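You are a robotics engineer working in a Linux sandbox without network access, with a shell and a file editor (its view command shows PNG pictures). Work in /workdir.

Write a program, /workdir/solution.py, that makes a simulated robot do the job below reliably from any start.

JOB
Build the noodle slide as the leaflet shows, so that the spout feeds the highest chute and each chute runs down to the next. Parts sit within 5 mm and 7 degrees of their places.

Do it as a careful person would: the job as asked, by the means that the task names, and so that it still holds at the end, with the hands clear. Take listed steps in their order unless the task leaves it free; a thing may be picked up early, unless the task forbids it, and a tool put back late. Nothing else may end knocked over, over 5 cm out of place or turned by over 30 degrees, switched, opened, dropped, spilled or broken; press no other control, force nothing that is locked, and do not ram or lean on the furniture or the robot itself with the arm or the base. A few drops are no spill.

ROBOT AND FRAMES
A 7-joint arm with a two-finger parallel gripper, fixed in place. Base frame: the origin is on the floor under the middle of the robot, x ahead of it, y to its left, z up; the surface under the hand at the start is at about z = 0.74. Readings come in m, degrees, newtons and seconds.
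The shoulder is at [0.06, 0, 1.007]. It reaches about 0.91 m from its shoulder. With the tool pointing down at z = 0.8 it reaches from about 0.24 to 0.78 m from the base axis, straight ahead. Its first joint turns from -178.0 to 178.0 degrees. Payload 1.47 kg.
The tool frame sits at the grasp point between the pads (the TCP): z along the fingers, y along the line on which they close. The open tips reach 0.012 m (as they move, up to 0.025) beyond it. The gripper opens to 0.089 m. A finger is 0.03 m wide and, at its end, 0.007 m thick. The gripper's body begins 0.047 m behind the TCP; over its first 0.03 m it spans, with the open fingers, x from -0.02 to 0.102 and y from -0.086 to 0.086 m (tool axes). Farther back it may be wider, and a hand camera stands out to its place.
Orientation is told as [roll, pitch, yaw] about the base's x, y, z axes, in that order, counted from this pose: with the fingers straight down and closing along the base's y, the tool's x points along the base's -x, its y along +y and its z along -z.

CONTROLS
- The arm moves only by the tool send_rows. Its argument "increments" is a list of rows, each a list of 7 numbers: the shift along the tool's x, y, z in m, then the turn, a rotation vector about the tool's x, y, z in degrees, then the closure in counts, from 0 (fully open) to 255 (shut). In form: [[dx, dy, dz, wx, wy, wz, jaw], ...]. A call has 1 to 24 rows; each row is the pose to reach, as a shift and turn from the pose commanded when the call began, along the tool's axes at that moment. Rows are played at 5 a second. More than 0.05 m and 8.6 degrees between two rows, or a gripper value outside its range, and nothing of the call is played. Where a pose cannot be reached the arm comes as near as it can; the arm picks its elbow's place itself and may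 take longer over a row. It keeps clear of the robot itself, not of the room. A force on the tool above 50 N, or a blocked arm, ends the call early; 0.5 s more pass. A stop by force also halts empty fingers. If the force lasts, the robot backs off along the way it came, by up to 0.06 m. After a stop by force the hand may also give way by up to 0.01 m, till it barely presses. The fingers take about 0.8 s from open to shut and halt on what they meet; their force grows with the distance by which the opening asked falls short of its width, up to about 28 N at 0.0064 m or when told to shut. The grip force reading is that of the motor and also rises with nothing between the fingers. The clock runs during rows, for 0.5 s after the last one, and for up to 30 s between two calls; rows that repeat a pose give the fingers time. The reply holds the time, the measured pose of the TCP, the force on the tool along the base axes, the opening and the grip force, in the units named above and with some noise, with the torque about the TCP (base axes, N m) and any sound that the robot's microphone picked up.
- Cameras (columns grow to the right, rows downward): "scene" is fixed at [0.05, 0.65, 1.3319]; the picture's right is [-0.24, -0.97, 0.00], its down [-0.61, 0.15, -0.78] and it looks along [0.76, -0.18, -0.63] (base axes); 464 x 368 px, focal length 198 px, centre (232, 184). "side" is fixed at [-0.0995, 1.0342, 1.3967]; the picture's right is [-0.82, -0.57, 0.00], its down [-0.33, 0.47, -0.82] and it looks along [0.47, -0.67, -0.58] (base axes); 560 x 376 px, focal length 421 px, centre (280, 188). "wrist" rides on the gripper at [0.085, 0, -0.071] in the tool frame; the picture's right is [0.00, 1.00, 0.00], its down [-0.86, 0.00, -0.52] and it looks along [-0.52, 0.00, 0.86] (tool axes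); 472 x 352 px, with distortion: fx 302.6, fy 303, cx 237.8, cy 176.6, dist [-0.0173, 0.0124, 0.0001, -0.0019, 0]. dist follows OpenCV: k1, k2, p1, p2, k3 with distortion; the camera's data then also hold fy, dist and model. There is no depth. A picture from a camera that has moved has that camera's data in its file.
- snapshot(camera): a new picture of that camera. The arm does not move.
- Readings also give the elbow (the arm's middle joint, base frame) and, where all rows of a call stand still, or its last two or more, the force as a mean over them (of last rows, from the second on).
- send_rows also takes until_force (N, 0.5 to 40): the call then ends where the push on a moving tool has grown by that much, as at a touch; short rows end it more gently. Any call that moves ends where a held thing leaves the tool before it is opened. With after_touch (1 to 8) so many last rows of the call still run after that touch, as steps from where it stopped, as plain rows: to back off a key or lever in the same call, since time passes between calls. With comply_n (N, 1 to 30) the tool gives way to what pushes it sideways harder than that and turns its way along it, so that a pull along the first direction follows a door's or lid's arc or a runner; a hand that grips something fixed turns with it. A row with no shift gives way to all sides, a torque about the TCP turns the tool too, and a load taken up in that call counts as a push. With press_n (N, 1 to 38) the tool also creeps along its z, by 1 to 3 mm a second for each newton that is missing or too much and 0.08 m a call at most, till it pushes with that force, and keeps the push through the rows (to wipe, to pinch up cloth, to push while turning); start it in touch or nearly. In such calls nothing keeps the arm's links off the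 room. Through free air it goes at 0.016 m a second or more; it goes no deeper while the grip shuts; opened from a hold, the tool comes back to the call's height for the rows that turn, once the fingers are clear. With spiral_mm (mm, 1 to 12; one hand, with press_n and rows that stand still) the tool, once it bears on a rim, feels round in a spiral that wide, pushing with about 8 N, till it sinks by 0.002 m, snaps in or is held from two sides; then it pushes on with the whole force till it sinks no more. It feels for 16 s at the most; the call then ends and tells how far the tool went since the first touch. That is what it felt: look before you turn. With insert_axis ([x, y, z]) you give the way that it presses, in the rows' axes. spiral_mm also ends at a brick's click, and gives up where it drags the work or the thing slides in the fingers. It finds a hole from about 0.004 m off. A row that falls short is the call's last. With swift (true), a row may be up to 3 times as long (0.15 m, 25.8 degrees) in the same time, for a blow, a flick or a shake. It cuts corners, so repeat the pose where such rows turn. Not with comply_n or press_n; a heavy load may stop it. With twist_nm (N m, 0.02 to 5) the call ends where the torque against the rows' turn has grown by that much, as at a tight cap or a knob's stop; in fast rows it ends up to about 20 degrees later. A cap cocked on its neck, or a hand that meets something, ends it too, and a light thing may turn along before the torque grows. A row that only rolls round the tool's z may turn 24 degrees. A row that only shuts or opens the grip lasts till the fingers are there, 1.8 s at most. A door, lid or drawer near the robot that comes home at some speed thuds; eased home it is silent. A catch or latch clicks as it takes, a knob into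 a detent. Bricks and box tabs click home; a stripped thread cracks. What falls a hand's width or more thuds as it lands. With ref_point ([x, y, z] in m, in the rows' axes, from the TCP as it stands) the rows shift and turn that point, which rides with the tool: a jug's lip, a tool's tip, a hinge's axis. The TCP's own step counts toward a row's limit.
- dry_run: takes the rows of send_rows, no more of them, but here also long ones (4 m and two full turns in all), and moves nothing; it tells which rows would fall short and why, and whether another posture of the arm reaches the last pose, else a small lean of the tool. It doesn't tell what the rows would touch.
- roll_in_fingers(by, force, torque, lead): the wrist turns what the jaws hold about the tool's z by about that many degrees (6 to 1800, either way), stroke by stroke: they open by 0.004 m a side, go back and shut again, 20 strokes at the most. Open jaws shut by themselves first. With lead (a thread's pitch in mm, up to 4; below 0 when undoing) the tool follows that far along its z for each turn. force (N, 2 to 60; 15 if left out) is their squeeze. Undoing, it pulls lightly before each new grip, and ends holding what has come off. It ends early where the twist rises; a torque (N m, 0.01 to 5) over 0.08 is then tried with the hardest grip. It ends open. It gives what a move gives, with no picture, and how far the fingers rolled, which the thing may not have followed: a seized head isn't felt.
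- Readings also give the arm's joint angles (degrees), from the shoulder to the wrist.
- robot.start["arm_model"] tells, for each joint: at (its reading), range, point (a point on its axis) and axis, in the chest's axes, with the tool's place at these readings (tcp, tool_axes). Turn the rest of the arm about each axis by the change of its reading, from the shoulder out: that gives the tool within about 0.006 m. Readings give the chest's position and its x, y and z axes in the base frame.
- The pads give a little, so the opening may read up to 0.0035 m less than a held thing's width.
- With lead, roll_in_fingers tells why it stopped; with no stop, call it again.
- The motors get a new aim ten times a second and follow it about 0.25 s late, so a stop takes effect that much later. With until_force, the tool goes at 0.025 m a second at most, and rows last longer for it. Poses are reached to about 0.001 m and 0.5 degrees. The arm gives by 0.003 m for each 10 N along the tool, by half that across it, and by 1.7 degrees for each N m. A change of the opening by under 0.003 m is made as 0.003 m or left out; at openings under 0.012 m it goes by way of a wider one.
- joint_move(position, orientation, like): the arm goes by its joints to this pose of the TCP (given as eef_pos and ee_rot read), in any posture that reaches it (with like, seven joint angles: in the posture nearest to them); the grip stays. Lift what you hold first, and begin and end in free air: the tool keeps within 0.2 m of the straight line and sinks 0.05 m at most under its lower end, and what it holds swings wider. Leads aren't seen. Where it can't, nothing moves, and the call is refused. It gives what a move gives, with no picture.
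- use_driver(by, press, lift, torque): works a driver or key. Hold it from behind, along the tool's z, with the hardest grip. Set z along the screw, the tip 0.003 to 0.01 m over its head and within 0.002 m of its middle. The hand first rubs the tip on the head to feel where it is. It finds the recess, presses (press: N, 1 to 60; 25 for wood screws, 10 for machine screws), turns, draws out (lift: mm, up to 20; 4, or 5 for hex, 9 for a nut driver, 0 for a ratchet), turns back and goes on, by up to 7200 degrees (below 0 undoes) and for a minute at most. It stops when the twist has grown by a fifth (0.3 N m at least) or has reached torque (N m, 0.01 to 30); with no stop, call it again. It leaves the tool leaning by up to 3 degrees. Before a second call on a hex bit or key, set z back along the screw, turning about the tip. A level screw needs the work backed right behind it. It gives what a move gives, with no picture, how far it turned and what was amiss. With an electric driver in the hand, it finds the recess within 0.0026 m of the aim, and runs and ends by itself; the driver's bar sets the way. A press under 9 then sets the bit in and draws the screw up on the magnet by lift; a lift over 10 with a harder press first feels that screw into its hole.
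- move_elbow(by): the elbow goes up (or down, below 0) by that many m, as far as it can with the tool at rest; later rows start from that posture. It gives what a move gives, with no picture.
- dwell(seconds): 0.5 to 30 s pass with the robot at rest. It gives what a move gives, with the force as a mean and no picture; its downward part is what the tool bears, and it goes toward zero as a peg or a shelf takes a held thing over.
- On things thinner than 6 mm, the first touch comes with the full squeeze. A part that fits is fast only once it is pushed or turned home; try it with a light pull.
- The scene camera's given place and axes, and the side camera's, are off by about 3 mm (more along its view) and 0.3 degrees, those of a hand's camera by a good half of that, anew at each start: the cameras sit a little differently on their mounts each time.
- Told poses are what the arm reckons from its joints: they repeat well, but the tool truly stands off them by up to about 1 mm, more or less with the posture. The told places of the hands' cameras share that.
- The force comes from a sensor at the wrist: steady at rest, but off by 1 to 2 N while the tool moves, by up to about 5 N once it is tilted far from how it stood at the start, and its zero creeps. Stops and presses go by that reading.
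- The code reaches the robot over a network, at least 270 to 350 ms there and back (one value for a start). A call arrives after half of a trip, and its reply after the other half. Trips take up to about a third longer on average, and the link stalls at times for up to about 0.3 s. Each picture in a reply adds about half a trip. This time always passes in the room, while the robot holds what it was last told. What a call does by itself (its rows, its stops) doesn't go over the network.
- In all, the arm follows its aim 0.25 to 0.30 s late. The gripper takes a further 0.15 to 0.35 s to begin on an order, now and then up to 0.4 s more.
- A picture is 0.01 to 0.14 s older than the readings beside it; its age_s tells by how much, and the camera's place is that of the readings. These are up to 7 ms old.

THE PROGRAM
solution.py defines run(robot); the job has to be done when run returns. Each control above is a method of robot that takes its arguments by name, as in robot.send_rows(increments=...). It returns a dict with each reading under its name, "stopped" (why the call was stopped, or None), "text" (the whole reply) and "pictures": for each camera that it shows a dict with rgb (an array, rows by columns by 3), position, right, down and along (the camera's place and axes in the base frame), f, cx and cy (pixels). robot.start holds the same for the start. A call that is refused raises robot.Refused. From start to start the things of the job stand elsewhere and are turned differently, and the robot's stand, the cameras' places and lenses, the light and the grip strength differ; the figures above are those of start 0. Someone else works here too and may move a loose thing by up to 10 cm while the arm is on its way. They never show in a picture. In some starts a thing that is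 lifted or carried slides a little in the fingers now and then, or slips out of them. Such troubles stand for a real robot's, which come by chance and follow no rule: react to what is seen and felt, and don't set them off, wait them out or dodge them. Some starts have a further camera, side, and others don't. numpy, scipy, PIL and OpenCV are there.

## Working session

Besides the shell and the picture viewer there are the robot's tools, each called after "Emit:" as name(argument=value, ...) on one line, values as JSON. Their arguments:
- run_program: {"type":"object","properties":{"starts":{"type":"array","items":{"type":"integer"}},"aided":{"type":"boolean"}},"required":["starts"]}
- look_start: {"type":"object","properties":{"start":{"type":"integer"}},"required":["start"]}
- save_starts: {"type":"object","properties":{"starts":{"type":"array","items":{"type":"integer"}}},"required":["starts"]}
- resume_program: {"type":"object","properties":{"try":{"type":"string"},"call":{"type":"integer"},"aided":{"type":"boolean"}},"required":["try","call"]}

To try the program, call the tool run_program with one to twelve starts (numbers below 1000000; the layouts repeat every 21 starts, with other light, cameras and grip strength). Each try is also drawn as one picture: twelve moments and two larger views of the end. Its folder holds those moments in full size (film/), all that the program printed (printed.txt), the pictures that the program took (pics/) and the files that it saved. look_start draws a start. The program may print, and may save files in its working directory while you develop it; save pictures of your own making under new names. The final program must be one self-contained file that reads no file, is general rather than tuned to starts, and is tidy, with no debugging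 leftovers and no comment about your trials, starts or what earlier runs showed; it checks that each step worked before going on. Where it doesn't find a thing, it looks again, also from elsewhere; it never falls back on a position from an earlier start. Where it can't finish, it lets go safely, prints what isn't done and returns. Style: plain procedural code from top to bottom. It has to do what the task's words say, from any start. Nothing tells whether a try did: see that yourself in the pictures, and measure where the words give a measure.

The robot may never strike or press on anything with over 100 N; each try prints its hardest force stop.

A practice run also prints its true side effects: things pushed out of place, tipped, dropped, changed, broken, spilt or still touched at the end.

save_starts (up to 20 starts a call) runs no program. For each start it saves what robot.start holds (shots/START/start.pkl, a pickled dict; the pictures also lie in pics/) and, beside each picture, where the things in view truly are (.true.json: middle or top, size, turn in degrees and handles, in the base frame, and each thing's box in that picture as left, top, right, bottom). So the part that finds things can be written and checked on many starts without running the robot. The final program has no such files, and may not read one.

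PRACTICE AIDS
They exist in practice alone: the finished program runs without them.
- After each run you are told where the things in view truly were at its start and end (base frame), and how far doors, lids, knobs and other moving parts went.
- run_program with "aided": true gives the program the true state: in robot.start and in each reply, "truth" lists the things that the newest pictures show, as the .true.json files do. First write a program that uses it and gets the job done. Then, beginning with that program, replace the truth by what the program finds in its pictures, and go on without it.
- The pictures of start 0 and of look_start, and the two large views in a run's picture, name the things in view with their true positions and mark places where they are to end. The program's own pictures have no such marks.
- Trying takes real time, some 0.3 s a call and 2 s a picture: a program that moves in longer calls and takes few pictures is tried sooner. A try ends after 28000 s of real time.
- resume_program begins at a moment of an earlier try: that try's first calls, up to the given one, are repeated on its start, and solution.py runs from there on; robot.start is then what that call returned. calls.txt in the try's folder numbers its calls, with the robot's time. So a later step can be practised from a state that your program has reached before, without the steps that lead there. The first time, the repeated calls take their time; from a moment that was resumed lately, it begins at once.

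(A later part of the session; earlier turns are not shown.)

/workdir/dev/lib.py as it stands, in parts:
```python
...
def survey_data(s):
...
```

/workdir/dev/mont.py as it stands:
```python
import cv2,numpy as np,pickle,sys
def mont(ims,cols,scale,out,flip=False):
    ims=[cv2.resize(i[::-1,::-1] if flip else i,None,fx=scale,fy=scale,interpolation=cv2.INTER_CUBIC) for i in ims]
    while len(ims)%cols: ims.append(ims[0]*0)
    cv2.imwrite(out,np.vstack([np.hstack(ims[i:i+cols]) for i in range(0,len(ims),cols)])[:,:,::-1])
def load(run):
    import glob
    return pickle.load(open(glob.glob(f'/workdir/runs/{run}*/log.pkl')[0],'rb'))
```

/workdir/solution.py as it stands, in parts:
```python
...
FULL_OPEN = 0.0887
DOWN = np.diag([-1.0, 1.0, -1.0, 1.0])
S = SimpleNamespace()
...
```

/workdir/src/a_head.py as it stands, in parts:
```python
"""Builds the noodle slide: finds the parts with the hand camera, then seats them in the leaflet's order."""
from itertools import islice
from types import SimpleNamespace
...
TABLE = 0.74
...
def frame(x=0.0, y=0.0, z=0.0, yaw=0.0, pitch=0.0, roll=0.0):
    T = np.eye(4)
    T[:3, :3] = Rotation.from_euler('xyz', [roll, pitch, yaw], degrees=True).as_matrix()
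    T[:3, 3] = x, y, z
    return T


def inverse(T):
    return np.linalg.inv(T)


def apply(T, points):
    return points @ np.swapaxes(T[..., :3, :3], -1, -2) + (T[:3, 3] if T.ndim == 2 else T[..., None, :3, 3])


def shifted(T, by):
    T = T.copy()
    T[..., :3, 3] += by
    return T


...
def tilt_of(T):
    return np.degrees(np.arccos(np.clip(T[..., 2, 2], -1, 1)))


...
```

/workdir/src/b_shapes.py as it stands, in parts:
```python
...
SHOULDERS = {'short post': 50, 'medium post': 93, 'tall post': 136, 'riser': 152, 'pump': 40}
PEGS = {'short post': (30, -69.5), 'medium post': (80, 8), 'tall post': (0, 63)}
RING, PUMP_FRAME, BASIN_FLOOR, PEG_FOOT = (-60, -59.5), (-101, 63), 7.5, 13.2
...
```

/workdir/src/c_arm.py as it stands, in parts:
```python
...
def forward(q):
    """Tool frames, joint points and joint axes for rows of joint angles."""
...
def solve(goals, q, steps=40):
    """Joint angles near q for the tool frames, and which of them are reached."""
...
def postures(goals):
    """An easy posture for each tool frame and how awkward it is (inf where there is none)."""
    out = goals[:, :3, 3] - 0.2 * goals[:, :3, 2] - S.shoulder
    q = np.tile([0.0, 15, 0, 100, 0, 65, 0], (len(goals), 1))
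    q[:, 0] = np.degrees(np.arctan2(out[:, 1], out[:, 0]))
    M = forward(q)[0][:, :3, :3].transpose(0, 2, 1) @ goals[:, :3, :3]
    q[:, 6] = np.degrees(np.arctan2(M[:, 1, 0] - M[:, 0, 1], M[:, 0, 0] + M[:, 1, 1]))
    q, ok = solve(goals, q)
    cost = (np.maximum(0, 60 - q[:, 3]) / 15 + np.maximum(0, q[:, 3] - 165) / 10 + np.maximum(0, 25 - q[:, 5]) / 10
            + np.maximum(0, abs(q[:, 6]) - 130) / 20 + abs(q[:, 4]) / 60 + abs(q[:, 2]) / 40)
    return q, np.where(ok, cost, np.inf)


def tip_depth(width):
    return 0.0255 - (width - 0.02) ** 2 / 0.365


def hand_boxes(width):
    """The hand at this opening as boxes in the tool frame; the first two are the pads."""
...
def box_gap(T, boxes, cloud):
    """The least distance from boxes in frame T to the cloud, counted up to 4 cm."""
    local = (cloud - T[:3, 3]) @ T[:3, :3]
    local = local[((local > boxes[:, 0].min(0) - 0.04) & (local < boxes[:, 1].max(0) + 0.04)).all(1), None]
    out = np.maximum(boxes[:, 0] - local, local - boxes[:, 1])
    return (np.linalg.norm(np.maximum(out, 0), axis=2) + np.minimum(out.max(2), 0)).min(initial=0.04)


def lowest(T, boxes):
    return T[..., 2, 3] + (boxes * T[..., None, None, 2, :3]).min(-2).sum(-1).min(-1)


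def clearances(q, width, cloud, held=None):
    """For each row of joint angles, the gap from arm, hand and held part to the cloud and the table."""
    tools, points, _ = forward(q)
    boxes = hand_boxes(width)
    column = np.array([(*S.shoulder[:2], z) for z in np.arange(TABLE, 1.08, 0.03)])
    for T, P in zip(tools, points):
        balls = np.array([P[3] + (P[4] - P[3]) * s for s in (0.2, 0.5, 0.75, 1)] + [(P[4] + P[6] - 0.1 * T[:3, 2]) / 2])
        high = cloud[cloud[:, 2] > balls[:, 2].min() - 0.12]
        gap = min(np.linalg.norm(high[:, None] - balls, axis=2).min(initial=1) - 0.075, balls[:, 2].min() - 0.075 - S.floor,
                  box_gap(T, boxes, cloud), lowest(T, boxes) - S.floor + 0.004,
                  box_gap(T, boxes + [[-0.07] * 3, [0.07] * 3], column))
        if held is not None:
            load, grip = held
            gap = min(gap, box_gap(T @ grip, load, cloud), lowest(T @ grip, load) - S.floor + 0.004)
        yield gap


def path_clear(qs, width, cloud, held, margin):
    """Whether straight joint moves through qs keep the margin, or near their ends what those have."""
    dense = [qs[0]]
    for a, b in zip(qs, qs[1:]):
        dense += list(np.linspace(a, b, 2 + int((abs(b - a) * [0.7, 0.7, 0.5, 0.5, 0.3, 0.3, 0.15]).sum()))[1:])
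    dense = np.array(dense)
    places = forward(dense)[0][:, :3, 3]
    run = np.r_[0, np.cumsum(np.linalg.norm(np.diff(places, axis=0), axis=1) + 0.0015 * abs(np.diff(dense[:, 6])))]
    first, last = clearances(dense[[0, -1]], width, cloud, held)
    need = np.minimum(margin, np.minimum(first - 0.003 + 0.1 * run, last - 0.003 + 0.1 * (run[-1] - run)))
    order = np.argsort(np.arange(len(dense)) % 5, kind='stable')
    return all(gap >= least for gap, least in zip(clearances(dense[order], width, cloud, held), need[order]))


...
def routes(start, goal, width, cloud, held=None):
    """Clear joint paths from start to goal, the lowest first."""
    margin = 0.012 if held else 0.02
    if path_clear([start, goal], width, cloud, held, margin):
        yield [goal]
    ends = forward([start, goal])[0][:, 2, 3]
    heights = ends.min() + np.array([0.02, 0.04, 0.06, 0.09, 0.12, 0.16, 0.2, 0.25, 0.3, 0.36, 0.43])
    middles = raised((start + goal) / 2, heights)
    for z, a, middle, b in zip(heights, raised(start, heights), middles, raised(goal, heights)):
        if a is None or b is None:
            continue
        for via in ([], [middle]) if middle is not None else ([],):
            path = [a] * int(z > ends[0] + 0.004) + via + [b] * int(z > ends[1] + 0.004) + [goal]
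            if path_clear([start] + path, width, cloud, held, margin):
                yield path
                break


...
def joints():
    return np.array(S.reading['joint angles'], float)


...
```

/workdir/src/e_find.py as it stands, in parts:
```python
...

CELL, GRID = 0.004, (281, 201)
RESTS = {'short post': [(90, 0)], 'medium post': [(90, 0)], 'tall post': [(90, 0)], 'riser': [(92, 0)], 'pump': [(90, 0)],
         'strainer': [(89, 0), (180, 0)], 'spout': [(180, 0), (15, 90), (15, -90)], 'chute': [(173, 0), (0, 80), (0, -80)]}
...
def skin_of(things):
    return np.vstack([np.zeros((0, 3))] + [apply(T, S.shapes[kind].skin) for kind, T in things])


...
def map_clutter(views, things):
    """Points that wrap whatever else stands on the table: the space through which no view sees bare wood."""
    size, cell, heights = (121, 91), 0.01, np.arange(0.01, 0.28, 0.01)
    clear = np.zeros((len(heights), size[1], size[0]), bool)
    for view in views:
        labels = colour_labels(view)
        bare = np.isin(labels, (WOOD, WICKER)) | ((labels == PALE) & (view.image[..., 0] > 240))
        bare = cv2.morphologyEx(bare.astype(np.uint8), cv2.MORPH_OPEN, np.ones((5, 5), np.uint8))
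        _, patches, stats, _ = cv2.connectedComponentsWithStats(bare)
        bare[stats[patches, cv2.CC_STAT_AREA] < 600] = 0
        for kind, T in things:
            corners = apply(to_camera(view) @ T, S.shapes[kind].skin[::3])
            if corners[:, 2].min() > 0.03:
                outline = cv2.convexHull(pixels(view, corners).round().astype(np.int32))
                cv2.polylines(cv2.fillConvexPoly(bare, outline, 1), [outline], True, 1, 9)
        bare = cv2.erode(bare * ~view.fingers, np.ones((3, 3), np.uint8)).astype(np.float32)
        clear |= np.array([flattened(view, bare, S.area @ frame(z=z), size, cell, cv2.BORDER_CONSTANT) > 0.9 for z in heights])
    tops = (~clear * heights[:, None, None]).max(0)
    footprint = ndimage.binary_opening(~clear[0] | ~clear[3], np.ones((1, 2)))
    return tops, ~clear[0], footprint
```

View /workdir/v/m.png

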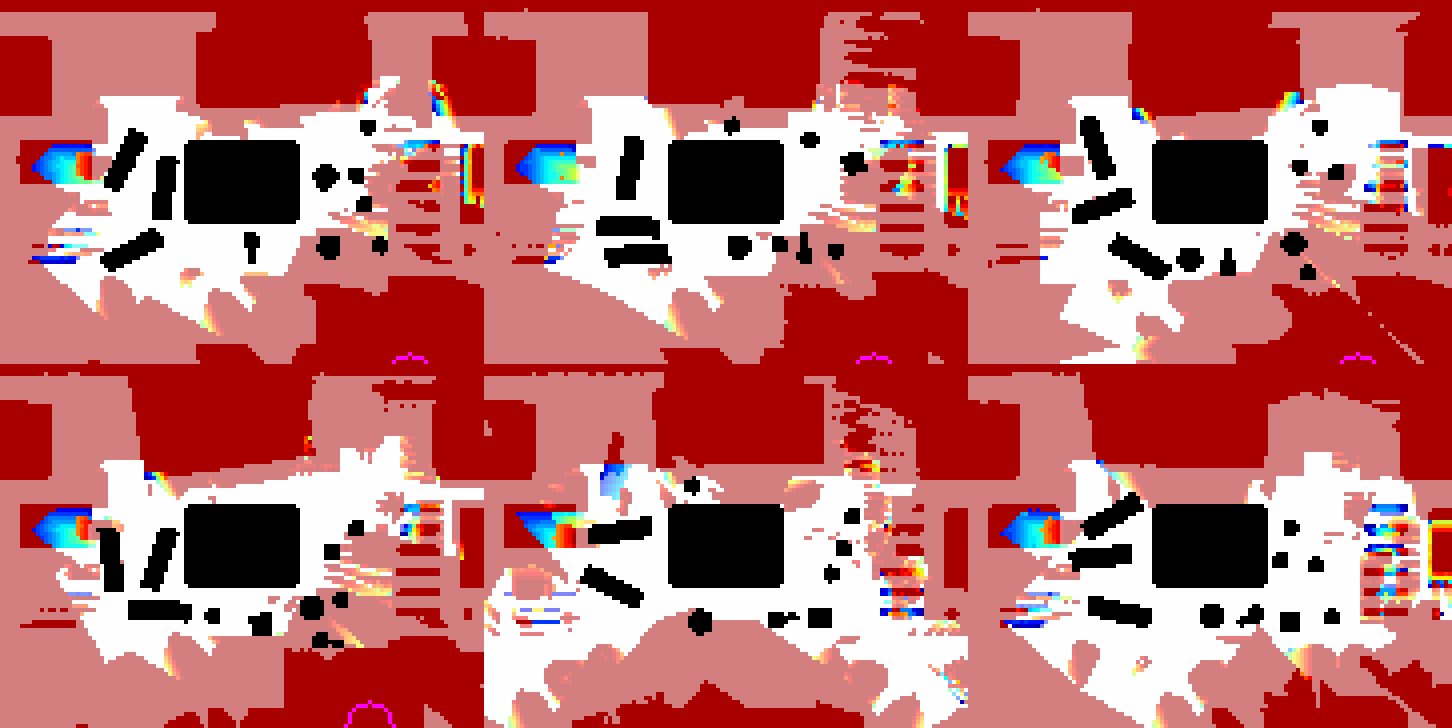

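```bash
cd /workdir; cat > dev/t10.py <<'E'
from lib import *
def camera_poses(target,dist,azimuths,elevations):
    return np.array([frame(*target,yaw=az,pitch=el)@frame(-dist)@np.array([[0,0,1,0],[1,0,0,0],[0,1,0,0],[0,0,0,1.]])@inverse(S.mount) for az in azimuths for el in elevations])
for s in (0,2,5,7,6,12,17):
    L,views,truth=survey_data(s); basin=pickle.load(open(f'/workdir/v/cal{s}.pkl','rb'))[0]
    S.reading=dict(L)['b0.25,0']['reading']
    u,v,du,dv=(.3,-.1,.1,-.12)
    t=apply(basin,np.array([u,v,0.])); want=apply(basin,np.array([u+du,v+dv,.45]))
    G=np.concatenate([camera_poses(t,d,np.arange(0,360,15),[45,55,65,75,85,95,105,115]) for d in (.45,.52,.6)]); q,c=postures(G)
    c=c*.3+np.linalg.norm((G@S.mount)[:,:3,3]-want,axis=1)*15+abs(q[:,6]-joints()[6])/200+100*(lowest(G,hand_boxes(FULL_OPEN))<1.065)
    i=c.argmin(); print(s,q[i].round(),G[i][:3,3],forward(q[i])[1][0][[3,4,6]].round(2).tolist())
G=np.array([frame(.208,.11,.77,yaw=y)@DOWN for y in (0,90,180,270)]); print(postures(G))
print(S.arm['point']+S.chest)
E
cd dev; python t10.py; python -c "
from mont import *
mont([cv2.imread('/workdir/runs/012_start8/pics/000_side.png')[:,:,::-1]],1,1.6,'/workdir/v/m.png')" || ls ../runs/012_start8/pics | head -5
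```

```text
0 [ -3. -89.  -4. 159.  21.  72. -34.] [0.2724 0.0576 1.1312] [[-0.23, 0.01, 1.06], [0.06, -0.02, 1.26], [0.18, 0.0, 1.23]]
2 [-86. -70.  -7. 151.  37.  86. -73.] [ 0.1955 -0.1886  1.131 ] [[0.04, 0.26, 1.15], [0.03, -0.07, 1.29], [0.09, -0.16, 1.23]]
5 [-50. -70.  -8. 150.  39.  93. -79.] [ 0.2723 -0.0465  1.1306] [[-0.11, 0.19, 1.16], [0.07, -0.08, 1.29], [0.18, -0.1, 1.23]]
7 [-33. -65.  -7. 150.  36.  77. -70.] [ 0.3234 -0.0419  1.1318] [[-0.15, 0.13, 1.18], [0.12, -0.08, 1.28], [0.23, -0.1, 1.24]]
6 [-10. -61.  -6. 151.  30.  58. -53.] [0.3758 0.0048 1.1326] [[-0.17, 0.04, 1.19], [0.16, -0.05, 1.27], [0.28, -0.05, 1.24]]
12 [ -74.   26.    5.   65.   41.  107. -108.] [ 0.3968 -0.4283  1.1311] [[0.11, -0.17, 1.25], [0.23, -0.49, 1.32], [0.32, -0.5, 1.23]]
17 [ -97.    6.    2.   93.   46.   87. -100.] [ 0.1928 -0.5087  1.1322] [[0.05, -0.08, 1.29], [0.02, -0.43, 1.31], [0.08, -0.51, 1.24]]
(array([[  36.6591,  -42.2544,    0.033 ,  177.    ,    0.0419,   35.0885, -143.346 ],
       [  36.6524,  -42.3097,    0.0316,  177.    ,    0.0403,   35.1261,  126.6477],
       [  36.6348,  -42.2884,    0.0277,  177.    ,    0.0358,   35.1117,   36.6309],
       [  36.6416,  -42.2332,    0.0291,  177.    ,    0.0374,   35.0742,  -53.3629]]), array([inf, inf, inf, inf]))
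[[ 0.06   -0.0002  1.007 ]
 [ 0.06   -0.0002  1.007 ]
 [ 0.0653 -0.1548  1.2558]
 [ 0.1152 -0.1406  1.2636]
 [ 0.4447 -0.0193  1.2704]
 [ 0.4447 -0.0193  1.2704]
 [ 0.5127  0.0147  1.1734]]
```

View /workdir/runs/012_start8/film.png

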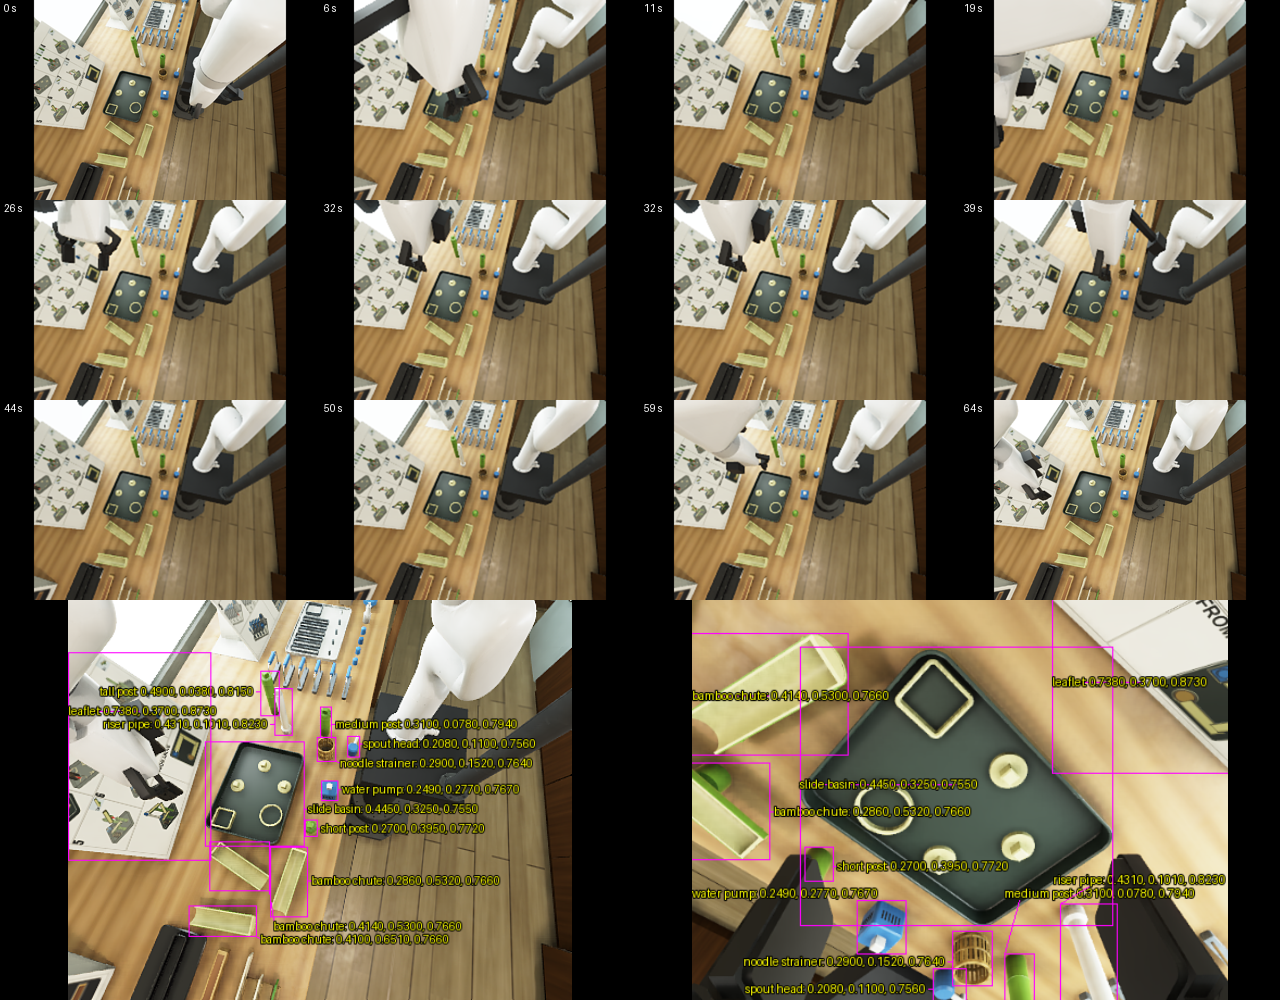

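```bash
cd /workdir; python - <<'E'
s=open('src/e_find.py').read()
a=s.index("    tops = (~clear"); 
s=s[:a]+'''    y, x = np.mgrid[:size[1], :size[0]]
    ground = apply(S.area, np.stack([x - size[0] // 2, y - size[1] // 2, 0 * x], -1) * cell)
    taken = ~clear[0] & (ground[..., :2] - S.area[:2, 3] @ S.area[:3, :3][:, :2] * 0 == ground[..., :2] * 0 + 1e9).any(-1)
'''
s=s[:a]+'''    y, x = np.mgrid[:size[1], :size[0]]
    ground = apply(S.area, np.stack([x - size[0] // 2, y - size[1] // 2, 0 * x], -1) * cell)
    over_table = (y > size[1] // 2 + TABLE_FRONT / cell) & (np.linalg.norm(ground[..., :2], axis=-1) > 0.24)
    taken = ndimage.binary_dilation(~clear[0] & over_table, np.ones((1, 3)))
    depth = (y - np.maximum.accumulate(np.where(taken, 0, y), 0)) * cell
    tops = (~clear * heights[:, None, None] * (heights[:, None, None] <= np.maximum(0.085, 1.45 * depth + 0.01))).max(0)
    solid = heights[:, None, None] <= ndimage.maximum_filter(tops * taken, 3) * taken
    k, j, i = np.nonzero(solid & ~ndimage.binary_erosion(np.pad(solid, [(1, 0), (0, 0), (0, 0)], 'edge'))[1:])
    return ground[j, i] + heights[k, None] * [0, 0, 1]
'''
s=s.replace("CELL, GRID = 0.004, (281, 201)","CELL, GRID, TABLE_FRONT = 0.004, (281, 201), -0.25")
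open('src/e_find.py','w').write(s)

s=open('src/c_arm.py').read()
s=s.replace("""+ np.maximum(0, abs(q[:, 6]) - 130) / 20""","""+ np.maximum(0, -35 - q[:, 1]) / 5 + np.maximum(0, abs(q[:, 6]) - 130) / 20""")
a=s.index("def clearances"); b=s.index("def path_clear")
s=s[:a]+'''def clearances(q, width, cloud, held=None):
    """For each row of joint angles, the gap from arm, hand and held points (tool frame) to the cloud and the table."""
    tools, points, _ = forward(q)
    boxes = hand_boxes(width)
    column = np.array([(*S.shoulder[:2], z) for z in np.arange(TABLE, 1.08, 0.03)])
    for T, P in zip(tools, points):
        balls = np.array([P[3] + (P[4] - P[3]) * s for s in (0.2, 0.5, 0.75, 1)] + [(P[4] + P[6] - 0.1 * T[:3, 2]) / 2])
        gap = min(cloud.query(balls, distance_upper_bound=0.12)[0].min() - 0.075, balls[:, 2].min() - 0.075 - S.floor,
                  box_gap(T, boxes, cloud.data), lowest(T, boxes) - S.floor + 0.003,
                  box_gap(T, boxes + [[-0.07] * 3, [0.07] * 3], column))
        if held is not None:
            load = apply(T, held)
            gap = min(gap, cloud.query(load, distance_upper_bound=0.04)[0].min() - 0.002, load[:, 2].min() - S.floor + 0.008)
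        yield gap


'''+s[b:]
s=s.replace("margin = 0.012 if held else 0.02","margin = 0.02")
open('src/c_arm.py','w').write(s)
E
cat > src/f_plan.py <<'E'
# ---------------------------------------------------------------- planning grips

APPROACH, LIFT, HOVER, RETREAT = 0.07, 0.015, 0.026, 0.06
GRIP_DEPTHS = {'pump': (24, (16, 10, 4, -2)), 'strainer': (33, (15, 9, 3)), 'spout': (17, (10, 5, 0))}


def grip_ways(kind):
    """(frame at the middle of the grip, how far the fingertips pass it in mm, cost, whether it may seat the part)."""
    pitches = range(-75, 76, 15)
    if kind == 'chute':
        rim = frame(z=0.042, pitch=7)
        ways = [(rim @ frame(x / 1000, roll=roll) @ frame(yaw=yaw, pitch=pitch), depth + 20 * abs(np.sin(np.radians(roll))),
                 abs(x) / 40 + (pitch / 25) ** 2 + abs(roll) / 10 + (14 - depth) / 6, roll == 0)
                for x in (0, -20, 20, -40, 40, -58, 58) for yaw in (0, 180) for pitch in pitches[1:-1]
                for roll in (0, -15, 15, -30, 30, -45, 45, -90, 90, 180) for depth in (14, 6)]
        return ways + [(rim @ frame(-0.0727, yaw=yaw, pitch=pitch), -2, 6, False) for yaw in (90, 270) for pitch in (-55, -45, -35, 35, 45, 55)]
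    height, depths = GRIP_DEPTHS.get(kind) or (SHOULDERS[kind] - 15, (16, 8, 1, -3))
    yaws = range(0, 360, 90) if kind == 'pump' else np.arange(11.25, 360, 22.5)
    return [(frame(z=height / 1000, yaw=yaw, pitch=pitch), depth, (pitch / 25) ** 2 + (depths[0] - depth) / 6, True)
            for yaw in yaws if kind != 'spout' or abs(np.cos(np.radians(yaw))) > 0.5 for pitch in pitches for depth in depths]


def grips(kind):
    """The ways in which the fingers fit round a part, each with the tool's frame in the part's and the width."""
    skin, found = S.shapes[kind].skin, []
    for middle, depth, cost, seats in grip_ways(kind):
        points = apply(inverse(middle @ DOWN), skin)
        tip = depth / 1000
        between = points[(abs(points[:, 0]) < 0.015) & (points[:, 2] < tip) & (points[:, 2] > tip - 0.047), 1]
        if len(between) > 8:
            width = np.ptp(between)
            at = middle @ DOWN @ frame(0, (between.max() + between.min()) / 2, tip - tip_depth(width))
            if box_gap(at, hand_boxes(width + 0.004)[4:], skin) > 0.003:
                found.append(SimpleNamespace(at=at, width=width, cost=cost, seats=seats))
    return found


def opening(grip):
    return min(FULL_OPEN, grip.width + (0.026 if grip.seats else 0.012))


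def world(without=None):
    things = [('basin', S.basin), ('basin wall', S.basin)] + [(part.kind, part.T) for part in S.parts if part is not without]
    return cKDTree(np.vstack([S.clutter, skin_of(things)]))


def reach(tools, lift, back):
    """Postures for tool frames, for them lifted and for them drawn back, and the cost of each set."""
    q, cost = np.zeros((3, len(tools), 7)), np.full(len(tools), np.inf)
    fine = (tools[:, 2, 2] < -0.3) & (tools[:, 2, 3] > TABLE)
    q[0, fine], cost[fine] = postures(tools[fine])
    for k, goals in ((1, shifted(tools, [0, 0, lift])), (2, tools @ frame(z=-back))):
        fine = np.isfinite(cost)
        q[k, fine], ok = solve(goals[fine], q[0, fine], 12)
        cost[fine] += np.where(ok, 0, np.inf)
    return q, cost


def crowding(q, width, cloud):
    """The cost of how near the hand comes to things in these three postures and between them."""
    gap = 0.04
    for found in clearances(np.array([q[0], q[1], q[2], (q[0] + q[2]) / 2]), width, cloud):
        gap = min(gap, found)
        if gap < 0.0035:
            return np.inf
    return 6 * max(0, 1 - gap / 0.018) ** 2


def transfers(part, T, goals, seating):
    """Plans to take a part from frame T to one of the goals in one grip, the best first."""
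    cloud = world(part)
    options = [grip for grip in S.grips[part.kind] if (grip.seats or not seating) and lowest(T @ grip.at, hand_boxes(opening(grip))) > TABLE]
    if not options:
        return
    at = np.array([grip.at for grip in options])
    q_pick, cost = reach(T @ at, LIFT, APPROACH)
    cost += [grip.cost for grip in options]
    free = []
    for i in np.argsort(cost)[:np.isfinite(cost).sum()]:
        cost[i] += crowding(q_pick[:, i], opening(options[i]), cloud)
        free += [i] * int(np.isfinite(cost[i]))
    if not free:
        return
    pairs = [(i, goal) for i in free for goal in goals]
    q_put, total = reach(np.array([goal @ at[i] for i, goal in pairs]), HOVER, RETREAT)
    total += [cost[i] + abs(q_pick[0, i, 6] - q[6]) / 200 for (i, _), q in zip(pairs, q_put[0])]
    queue = [(total[k], False, k) for k in np.flatnonzero(np.isfinite(total))]
    heapq.heapify(queue)
    while queue:
        price, checked, k = heapq.heappop(queue)
        i, goal = pairs[k]
        if checked:
            yield SimpleNamespace(grip=options[i], goal=goal, q_pick=q_pick[:, i], q_put=q_put[:, k], seating=seating, price=price)
        elif (extra := crowding(q_put[:, k], options[i].width + 0.008, cloud)) < np.inf:
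            heapq.heappush(queue, (price + extra, True, k))


def steps():
    """The leaflet's steps: name, kind of part, its place in the basin's frame, and the turns that fit as well."""
    square, posts = (0, 90, 180, 270), list(PEGS)
    plan = [('strainer', 'strainer', (*RING, BASIN_FLOOR), np.arange(0, 360, 45)), ('pump', 'pump', (*PUMP_FRAME, BASIN_FLOOR), square)]
    plan += [(post, post, (*PEGS[post], PEG_FOOT), square) for post in posts]
    plan += [('chute on the ' + post, 'chute', (*PEGS[post], PEG_FOOT + SHOULDERS[post]), [yaw]) for post, yaw in zip(posts, (180, -90, 0))]
    plan += [('riser', 'riser', (*PUMP_FRAME, BASIN_FLOOR + SHOULDERS['pump']), square),
             ('spout', 'spout', (*PUMP_FRAME, BASIN_FLOOR + SHOULDERS['pump'] + SHOULDERS['riser']), [0])]
    return [SimpleNamespace(name=name, kind=kind, places=np.array([frame(*np.divide(place, 1000), yaw) for yaw in yaws]))
            for name, kind, place, yaws in plan]
E
sed -i 's/^from itertools import islice/import heapq\nfrom itertools import islice/' src/a_head.py
cat > dev/t11.py <<'E'
from lib import *
def describe(p,T):
    P=T@p.grip.at; Q=p.goal@p.grip.at
    return '%.1f(%.0f,%.0f)'%(p.price,180-tilt_of(P),180-tilt_of(Q))
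def setup(s):
    L,views,truth=survey_data(s)
    B,S.trim,S.cast=pickle.load(open(f'/workdir/v/cal{s}.pkl','rb')); S.area=S.basin=B
    S.parts=[SimpleNamespace(kind=k,T=T) for k,T in truth if k!='basin']
    S.clutter=map_clutter(views,[(p.kind,p.T) for p in S.parts]+[('basin wall',B)])
    if not hasattr(S,'grips'):
        t0=time.time(); S.grips={k:grips(k) for k in RESTS}
        if __name__=='__main__': print({k:len(v) for k,v in S.grips.items()},time.time()-t0,len(S.clutter))
if __name__=='__main__':
  for s in range(int(sys.argv[1]),21,2):
    setup(s); out=[]; t0=time.time(); left=list(S.parts)
    for st in steps():
        part=min([p for p in left if p.kind==st.kind],key=lambda p:np.linalg.norm(p.T[:2,3]-S.shoulder[:2])); left=[p for p in left if p is not part]
        p=next(transfers(part,part.T,S.basin@st.places,True),None)
        if p: out.append(describe(p,part.T))
        else:
            a=next(transfers(part,part.T,[part.T],False),None); b=next(transfers(part,S.basin@st.places[0],S.basin@st.places,True),None)
            out.append('[%s %s>%s]'%(st.kind[:2],describe(a,part.T)+('c%.1f'%a.grip.cost)+'LS'[a.grip.seats] if a else 'NONE',describe(b,b.goal) if b else 'NONE'))
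        part.T=S.basin@st.places[0]
    print(s,' '.join(out),round(time.time()-t0))
E
cd dev; export OMP_NUM_THREADS=1 OPENBLAS_NUM_THREADS=1; python t11.py 0 > ../v/o0 & python t11.py 1; wait; cat ../v/o0
```

```text
{'short post': 704, 'medium post': 704, 'tall post': 704, 'riser': 694, 'pump': 156, 'strainer': 528, 'spout': 372, 'chute': 1249} 4.383929014205933 12396
1 0.6(0,0) 6.4(0,0) 1.6(0,0) 0.1(0,0) 0.2(0,0) 4.4(7,7) 0.5(7,7) 5.6(37,37) 4.9(15,15) 2.9(15,15) 21
3 0.6(0,0) [pu 4.9(30,30)c2.4S>7.9(0,0)] 3.1(15,15) 0.2(0,0) 0.1(0,0) 2.6(7,7) 1.7(22,22) [ch 5.8(27,27)c4.4L>0.2(7,7)] 5.1(15,15) 3.0(15,15) 25
5 0.6(0,0) 6.7(0,0) 1.9(0,0) 0.5(0,0) 0.0(0,0) 1.1(7,7) 0.5(7,7) 7.4(37,37) 2.1(0,0) 1.4(0,0) 19
7 0.7(0,0) 6.7(0,0) 0.8(0,0) 0.2(0,0) 0.2(0,0) 0.8(8,8) 1.2(7,7) [ch 6.1(30,30)c4.8L>0.3(7,7)] 5.1(15,15) 4.5(15,15) 21
9 0.6(0,0) [pu 1.0(0,0)c0.0S>NONE] 1.3(15,15) 0.2(0,0) 1.0(15,15) 3.3(8,8) [ch 5.5(17,17)c4.6L>0.2(7,7)] 5.1(37,37) [ri 0.0(0,0)c0.0S>NONE] 5.1(30,30) 29
11 0.6(0,0) 6.4(0,0) 1.3(0,0) 1.2(15,15) 0.2(0,0) 4.0(23,23) 2.4(22,22) 2.4(22,22) 4.9(15,15) 3.2(15,15) 21
13 0.6(0,0) 7.5(0,0) 1.7(15,15) 0.2(0,0) 1.0(0,0) 2.4(22,22) 2.9(8,8) [ch 2.0(23,23)c1.9S>0.2(7,7)] 4.8(15,15) 3.0(15,15) 23
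15 0.6(0,0) [pu 0.7(0,0)c0.0S>NONE] 1.9(15,15) 0.2(0,0) 0.7(15,15) 2.3(22,22) [ch 7.7(31,31)c4.3L>0.2(7,7)] [ch 12.7(37,37)c5.7L>1.2(22,22)] [ri 0.0(0,0)c0.0S>NONE] 6.2(30,30) 28
17 0.6(0,0) [pu 0.7(0,0)c0.0S>NONE] 1.0(0,0) 0.2(0,0) 0.4(15,15) 1.2(7,7) 2.5(8,8) [ch 7.9(37,37)c5.2L>NONE] 12.1(45,45) 5.9(30,30) 22
19 0.6(0,0) [pu 0.7(0,0)c0.0S>NONE] 0.9(0,0) 0.2(0,0) 0.9(15,15) 0.8(8,8) [ch 4.6(27,27)c3.9L>0.2(7,7)] [ch 12.9(45,45)c6.8L>1.2(22,22)] [ri 0.0(0,0)c0.0S>NONE] 5.5(30,30) 34
{'short post': 704, 'medium post': 704, 'tall post': 704, 'riser': 694, 'pump': 156, 'strainer': 528, 'spout': 372, 'chute': 1249} 4.358558654785156 11251
0 0.5(0,0) [pu 1.7(15,15)c1.4S>NONE] 1.8(0,0) 0.1(0,0) 0.2(0,0) 2.0(22,22) 3.7(8,8) [ch 12.4(45,45)c7.6L>0.2(7,7)] 5.8(15,15) 5.0(15,15) 22
2 0.7(0,0) 6.4(0,0) 1.6(15,15) 0.0(0,0) 0.1(0,0) 0.4(7,7) 1.1(7,7) 3.5(22,22) 2.4(0,0) 3.3(15,15) 21
4 0.5(0,0) [pu 2.1(0,0)c0.0S>NONE] 2.3(0,0) 0.2(0,0) 0.2(0,0) 2.0(7,7) 2.8(22,22) [ch 3.0(23,23)c2.9S>0.2(7,7)] 5.7(15,15) 3.4(15,15) 23
6 2.3(15,15) [pu 0.7(0,0)c0.0S>NONE] 2.8(15,15) 0.1(0,0) 0.7(15,15) 0.8(8,8) [ch 3.3(17,17)c3.3L>0.2(7,7)] [ch 10.9(37,37)c5.2L>1.2(22,22)] [ri 0.0(0,0)c0.0S>NONE] 7.1(30,30) 25
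8 1.2(0,0) 6.3(0,0) 0.9(0,0) 0.4(0,0) 0.0(0,0) 0.8(7,7) 0.5(7,7) 2.3(8,8) 2.3(0,0) 5.4(30,30) 24
10 0.6(0,0) 6.7(0,0) 0.9(0,0) 0.2(0,0) 0.1(0,0) 1.5(7,7) 0.5(7,7) 1.3(22,22) 4.9(15,15) 4.0(15,15) 23
12 0.6(0,0) 6.5(0,0) 2.8(15,15) 1.1(0,0) 0.1(0,0) 0.6(7,7) 1.1(7,7) 2.9(8,8) 4.6(15,15) 1.4(0,0) 21
14 0.5(0,0) 6.5(0,0) 2.3(15,15) 0.1(0,0) 0.2(0,0) 0.6(7,7) 3.4(23,23) [ch 6.5(38,38)c4.7S>0.2(7,7)] 5.0(15,15) 3.0(15,15) 24
16 0.7(0,0) [pu 0.7(0,0)c0.0S>NONE] 1.0(0,0) 0.1(0,0) 0.0(0,0) 1.6(8,8) 3.5(22,22) [ch 14.9(37,37)c6.1L>0.2(7,7)] 5.8(15,15) 3.3(15,15) 25
18 0.5(0,0) [pu 0.7(0,0)c0.0S>NONE] 1.3(0,0) 0.1(0,0) 0.2(0,0) 3.6(8,8) 3.1(22,22) [ch 7.7(27,27)c4.6L>0.2(7,7)] 5.7(15,15) 3.2(15,15) 24
20 0.6(0,0) 8.8(0,0) 2.1(0,0) 0.2(0,0) 0.1(0,0) 0.8(8,8) 1.8(22,22) [ch 11.1(40,40)c5.7L>0.2(7,7)] 5.0(15,15) 3.5(15,15) 21
```

```bash
cd /workdir; python - <<'E'
s=open('src/f_plan.py').read()
a=s.index("def grip_ways"); b=s.index("def opening")
s=s[:a]+'''def grip_ways(kind):
    """(frame at the middle of the grip, how far the fingertips pass it in mm, cost, whether it may seat the part)."""
    pitches, square = (0, -10, 10, -20, 20, -30, 30, -40, 40, -50, 50, -65, 65), (0, 90, 180, 270)
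    if kind == 'chute':
        rim = frame(z=0.042, pitch=7)
        ways = [(rim @ frame(x / 1000, roll=roll) @ frame(yaw=yaw, pitch=pitch), depth + 20 * abs(np.sin(np.radians(roll))),
                 abs(x) / 40 + (pitch / 25) ** 2 + min(abs(roll), 50) / 10 + (14 - depth) / 6, roll == 0)
                for x in (0, -20, 20, -40, 40, -58, 58) for yaw in (0, 180) for pitch in pitches
                for roll in (0, -15, 15, -30, 30, -45, 45, -90, 90, 180) for depth in (14, 6)]
        return ways + [(rim @ frame(-0.0727, yaw=yaw, pitch=pitch), -2, 6, False) for yaw in (90, 270) for pitch in pitches[7:11]]
    height, depths = GRIP_DEPTHS.get(kind) or (SHOULDERS[kind] - 15, (16, 8, 1, -3))
    yaws = square if kind == 'pump' else np.arange(11.25, 360, 22.5)
    ways = [(frame(z=height / 1000, yaw=yaw, pitch=pitch), depth, (pitch / 25) ** 2 + (depths[0] - depth) / 6, True)
            for yaw in yaws if kind != 'spout' or abs(np.cos(np.radians(yaw))) > 0.5 for pitch in pitches for depth in depths]
    if kind in ('pump', 'riser'):
        ways += [(frame(z=(SHOULDERS[kind] + 7) / 1000, yaw=yaw, pitch=pitch), depth, (pitch / 25) ** 2 + (26 - depth) / 5, True)
                 for yaw in square for pitch in pitches[:9] for depth in (5, 2.5, 0, -2)]
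    return ways


def grips(kind):
    """The ways in which the fingers get a fair hold of a part, each with the tool's frame in the part's and the width."""
    model, found = S.shapes[kind], []
    for middle, depth, cost, seats in grip_ways(kind):
        x, y, z = apply(inverse(middle @ DOWN), np.vstack([model.skin, model.edge[model.crease]])).T
        tip = depth / 1000
        inner, outer = (y[(abs(x) < 0.015) & (z < tip + more) & (z > tip - 0.047)] for more in (-0.004, 0.001))
        if len(inner) > 8 and np.ptp(outer) < np.ptp(inner) + 0.0015:
            at = middle @ DOWN @ frame(0, (outer.max() + outer.min()) / 2, tip - tip_depth(np.ptp(outer)))
            if box_gap(at, hand_boxes(np.ptp(outer) + 0.004)[4:], model.skin) > 0.003:
                found.append(SimpleNamespace(at=at, width=np.ptp(outer), cost=cost, seats=seats))
    return found


'''+s[b:]
a=s.index("    q_pick, cost = reach(T @ at"); b=s.index("def steps")
s=s[:a]+'''    q_pick, cost = reach(T @ at, LIFT, APPROACH)
    pairs = [(i, goal) for i in np.flatnonzero(np.isfinite(cost)) for goal in goals]
    q_put, total = reach(np.array([goal @ at[i] for i, goal in pairs]).reshape(-1, 4, 4), HOVER, RETREAT)
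    total += [cost[i] + options[i].cost + abs(q_pick[0, i, 6] - q[6]) / 200 for (i, _), q in zip(pairs, q_put[0])]
    queue, at_pick = sorted((total[k], False, k) for k in np.flatnonzero(np.isfinite(total))), {}
    while queue:
        price, checked, k = heapq.heappop(queue)
        i, goal = pairs[k]
        if checked:
            yield SimpleNamespace(grip=options[i], goal=goal, q_pick=q_pick[:, i], q_put=q_put[:, k], seating=seating, price=price)
            continue
        if i not in at_pick:
            at_pick[i] = crowding(q_pick[:, i], opening(options[i]), cloud)
        if at_pick[i] < np.inf and (at_put := crowding(q_put[:, k], options[i].width + RELEASE, cloud)) < np.inf:
            heapq.heappush(queue, (price + at_pick[i] + at_put, True, k))


'''+s[b:]
s=s.replace("APPROACH, LIFT, HOVER, RETREAT = 0.07, 0.015, 0.026, 0.06","APPROACH, LIFT, HOVER, RETREAT, RELEASE = 0.07, 0.015, 0.024, 0.05, 0.007")
s=s.replace("if gap < 0.0035:","if gap < 0.003:")
open('src/f_plan.py','w').write(s)
s=open('dev/t11.py').read()
s=s.replace("return '%.1f(%.0f,%.0f)'%(p.price,180-tilt_of(P),180-tilt_of(Q))","return '%.1f(%.0f%s)'%(p.price,180-tilt_of(P),'p'*int(p.grip.width<.016))")
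open('dev/t11.py','w').write(s)
E
cd dev; export OMP_NUM_THREADS=1 OPENBLAS_NUM_THREADS=1; python t11.py 0 > ../v/o0 & python t11.py 1; wait; cat ../v/o0
```

```text
{'short post': 656, 'medium post': 624, 'tall post': 636, 'riser': 904, 'pump': 252, 'strainer': 624, 'spout': 416, 'chute': 1642} 6.073040008544922 12396
1 0.7(0) 4.4(0p) 1.6(0) 0.1(0) 0.2(0) 4.0(3) 0.5(7) 5.1(27) 3.7(10) 2.8(10) 9
3 0.6(0) 7.2(20p) 2.8(10) 0.2(0) 0.1(0) 2.6(7) 1.6(17) [ch 5.8(27)c4.4L>0.2(7)] 3.9(10) 2.4(10) 8
5 0.7(0) 4.6(0p) 1.9(0) 0.6(0) 0.0(0) 1.1(7) 0.5(7) 7.0(27) 2.1(0) 1.5(0) 8
7 0.8(0) 4.7(0p) 0.8(0) 0.2(0) 0.2(0) 0.3(3) 1.1(17) [ch 6.1(32)c5.1L>0.3(7)] 4.0(10) 4.1(10) 9
9 0.6(0) 6.9(20p) 0.9(10) 0.2(0) 0.6(10) 3.2(13) [ch 5.0(20)c3.6L>0.2(7)] 5.1(37) 9.6(30p) 4.4(20) 9
11 0.6(0) 4.4(0p) 1.3(0) 1.3(0) 0.2(0) 4.0(23) 2.5(17) 2.4(27) 3.7(10) 2.7(10) 9
13 0.6(0) 4.4(0p) 1.7(10) 0.2(0) 0.7(10) 2.3(17) 2.8(13) [ch 2.0(23)c1.9S>0.2(7)] 3.5(10) 2.9(10) 9
15 0.6(0) 7.2(20p) 1.6(10) 0.2(0) 0.4(10) 1.9(17) [ch 7.3(34)c5.0L>0.2(7)] [ch 13.8(40)c6.0L>0.8(17)] 9.6(30p) 6.3(30) 10
17 0.6(0) 6.3(10p) 1.1(0) 0.2(0) 0.3(10) 1.0(3) 1.7(3) [ch 7.5(34)c5.0L>NONE] 7.4(20p) 5.8(20) 8
19 0.6(0) 7.2(20p) 0.9(0) 0.2(0) 0.5(10) 0.5(3) [ch 4.4(20)c3.6L>0.2(7)] [ch 12.9(45)c6.8L>0.8(17)] 9.6(30p) 5.6(30) 11
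{'short post': 656, 'medium post': 624, 'tall post': 636, 'riser': 904, 'pump': 252, 'strainer': 624, 'spout': 416, 'chute': 1642} 6.085744857788086 11251
0 0.6(0) 5.8(10p) 1.5(10) 0.1(0) 0.2(0) 1.8(17) 3.6(13) [ch 11.8(45)c7.4L>0.2(7)] 4.7(10) 5.0(20) 9
2 0.7(0) 4.4(0p) 1.5(10) 0.0(0) 0.1(0) 0.4(7) 1.1(7) 3.5(27) 2.4(0) 2.6(10) 8
4 0.6(0) 5.7(10p) 2.3(0) 0.2(0) 0.2(0) 1.9(17) 3.0(27) [ch 3.0(23)c2.9S>0.2(7)] 4.6(10) 3.8(10) 9
6 1.8(10) 7.2(20p) 2.6(10) 0.1(0) 0.4(10) 0.4(3) [ch 3.4(20)c3.1L>0.2(7)] [ch 8.6(31)c4.9L>1.0(17)] 9.6(30p) 7.2(20) 10
8 1.3(0) 4.2(0p) 0.9(0) 0.3(10) 0.0(0) 0.8(7) 0.5(3) 2.2(13) 2.3(0) 3.5(10) 10
10 0.6(0) 4.6(0p) 0.9(0) 0.2(0) 0.1(0) 1.4(3) 0.5(7) 1.4(17) 3.8(10) 3.2(10) 9
12 0.7(0) 4.4(0p) 2.9(10) 0.8(10) 0.1(0) 0.6(7) 1.1(7) 2.8(13) 3.8(10) 1.4(0) 9
14 0.6(0) 4.5(0p) 2.2(20) 0.1(0) 0.2(0) 0.6(7) 3.4(23) [ch 5.7(33)c4.0S>0.2(7)] 3.7(10) 2.8(10) 10
16 0.7(0) 5.8(10p) 1.0(0) 0.1(0) 0.0(0) 1.5(13) 3.5(27) [ch 14.2(34)c5.9L>0.2(7)] 4.5(10) 3.9(20) 10
18 0.6(0) 5.7(10p) 1.3(0) 0.1(0) 0.2(0) 3.7(3) 3.0(27) [ch 7.5(31)c4.9L>0.2(7)] 4.3(10) 3.6(10) 9
20 0.6(0) 4.9(0p) 2.1(0) 0.2(0) 0.1(0) 0.4(3) 1.8(17) [ch 11.1(40)c5.7L>0.2(7)] 3.8(10) 3.0(10) 8
```

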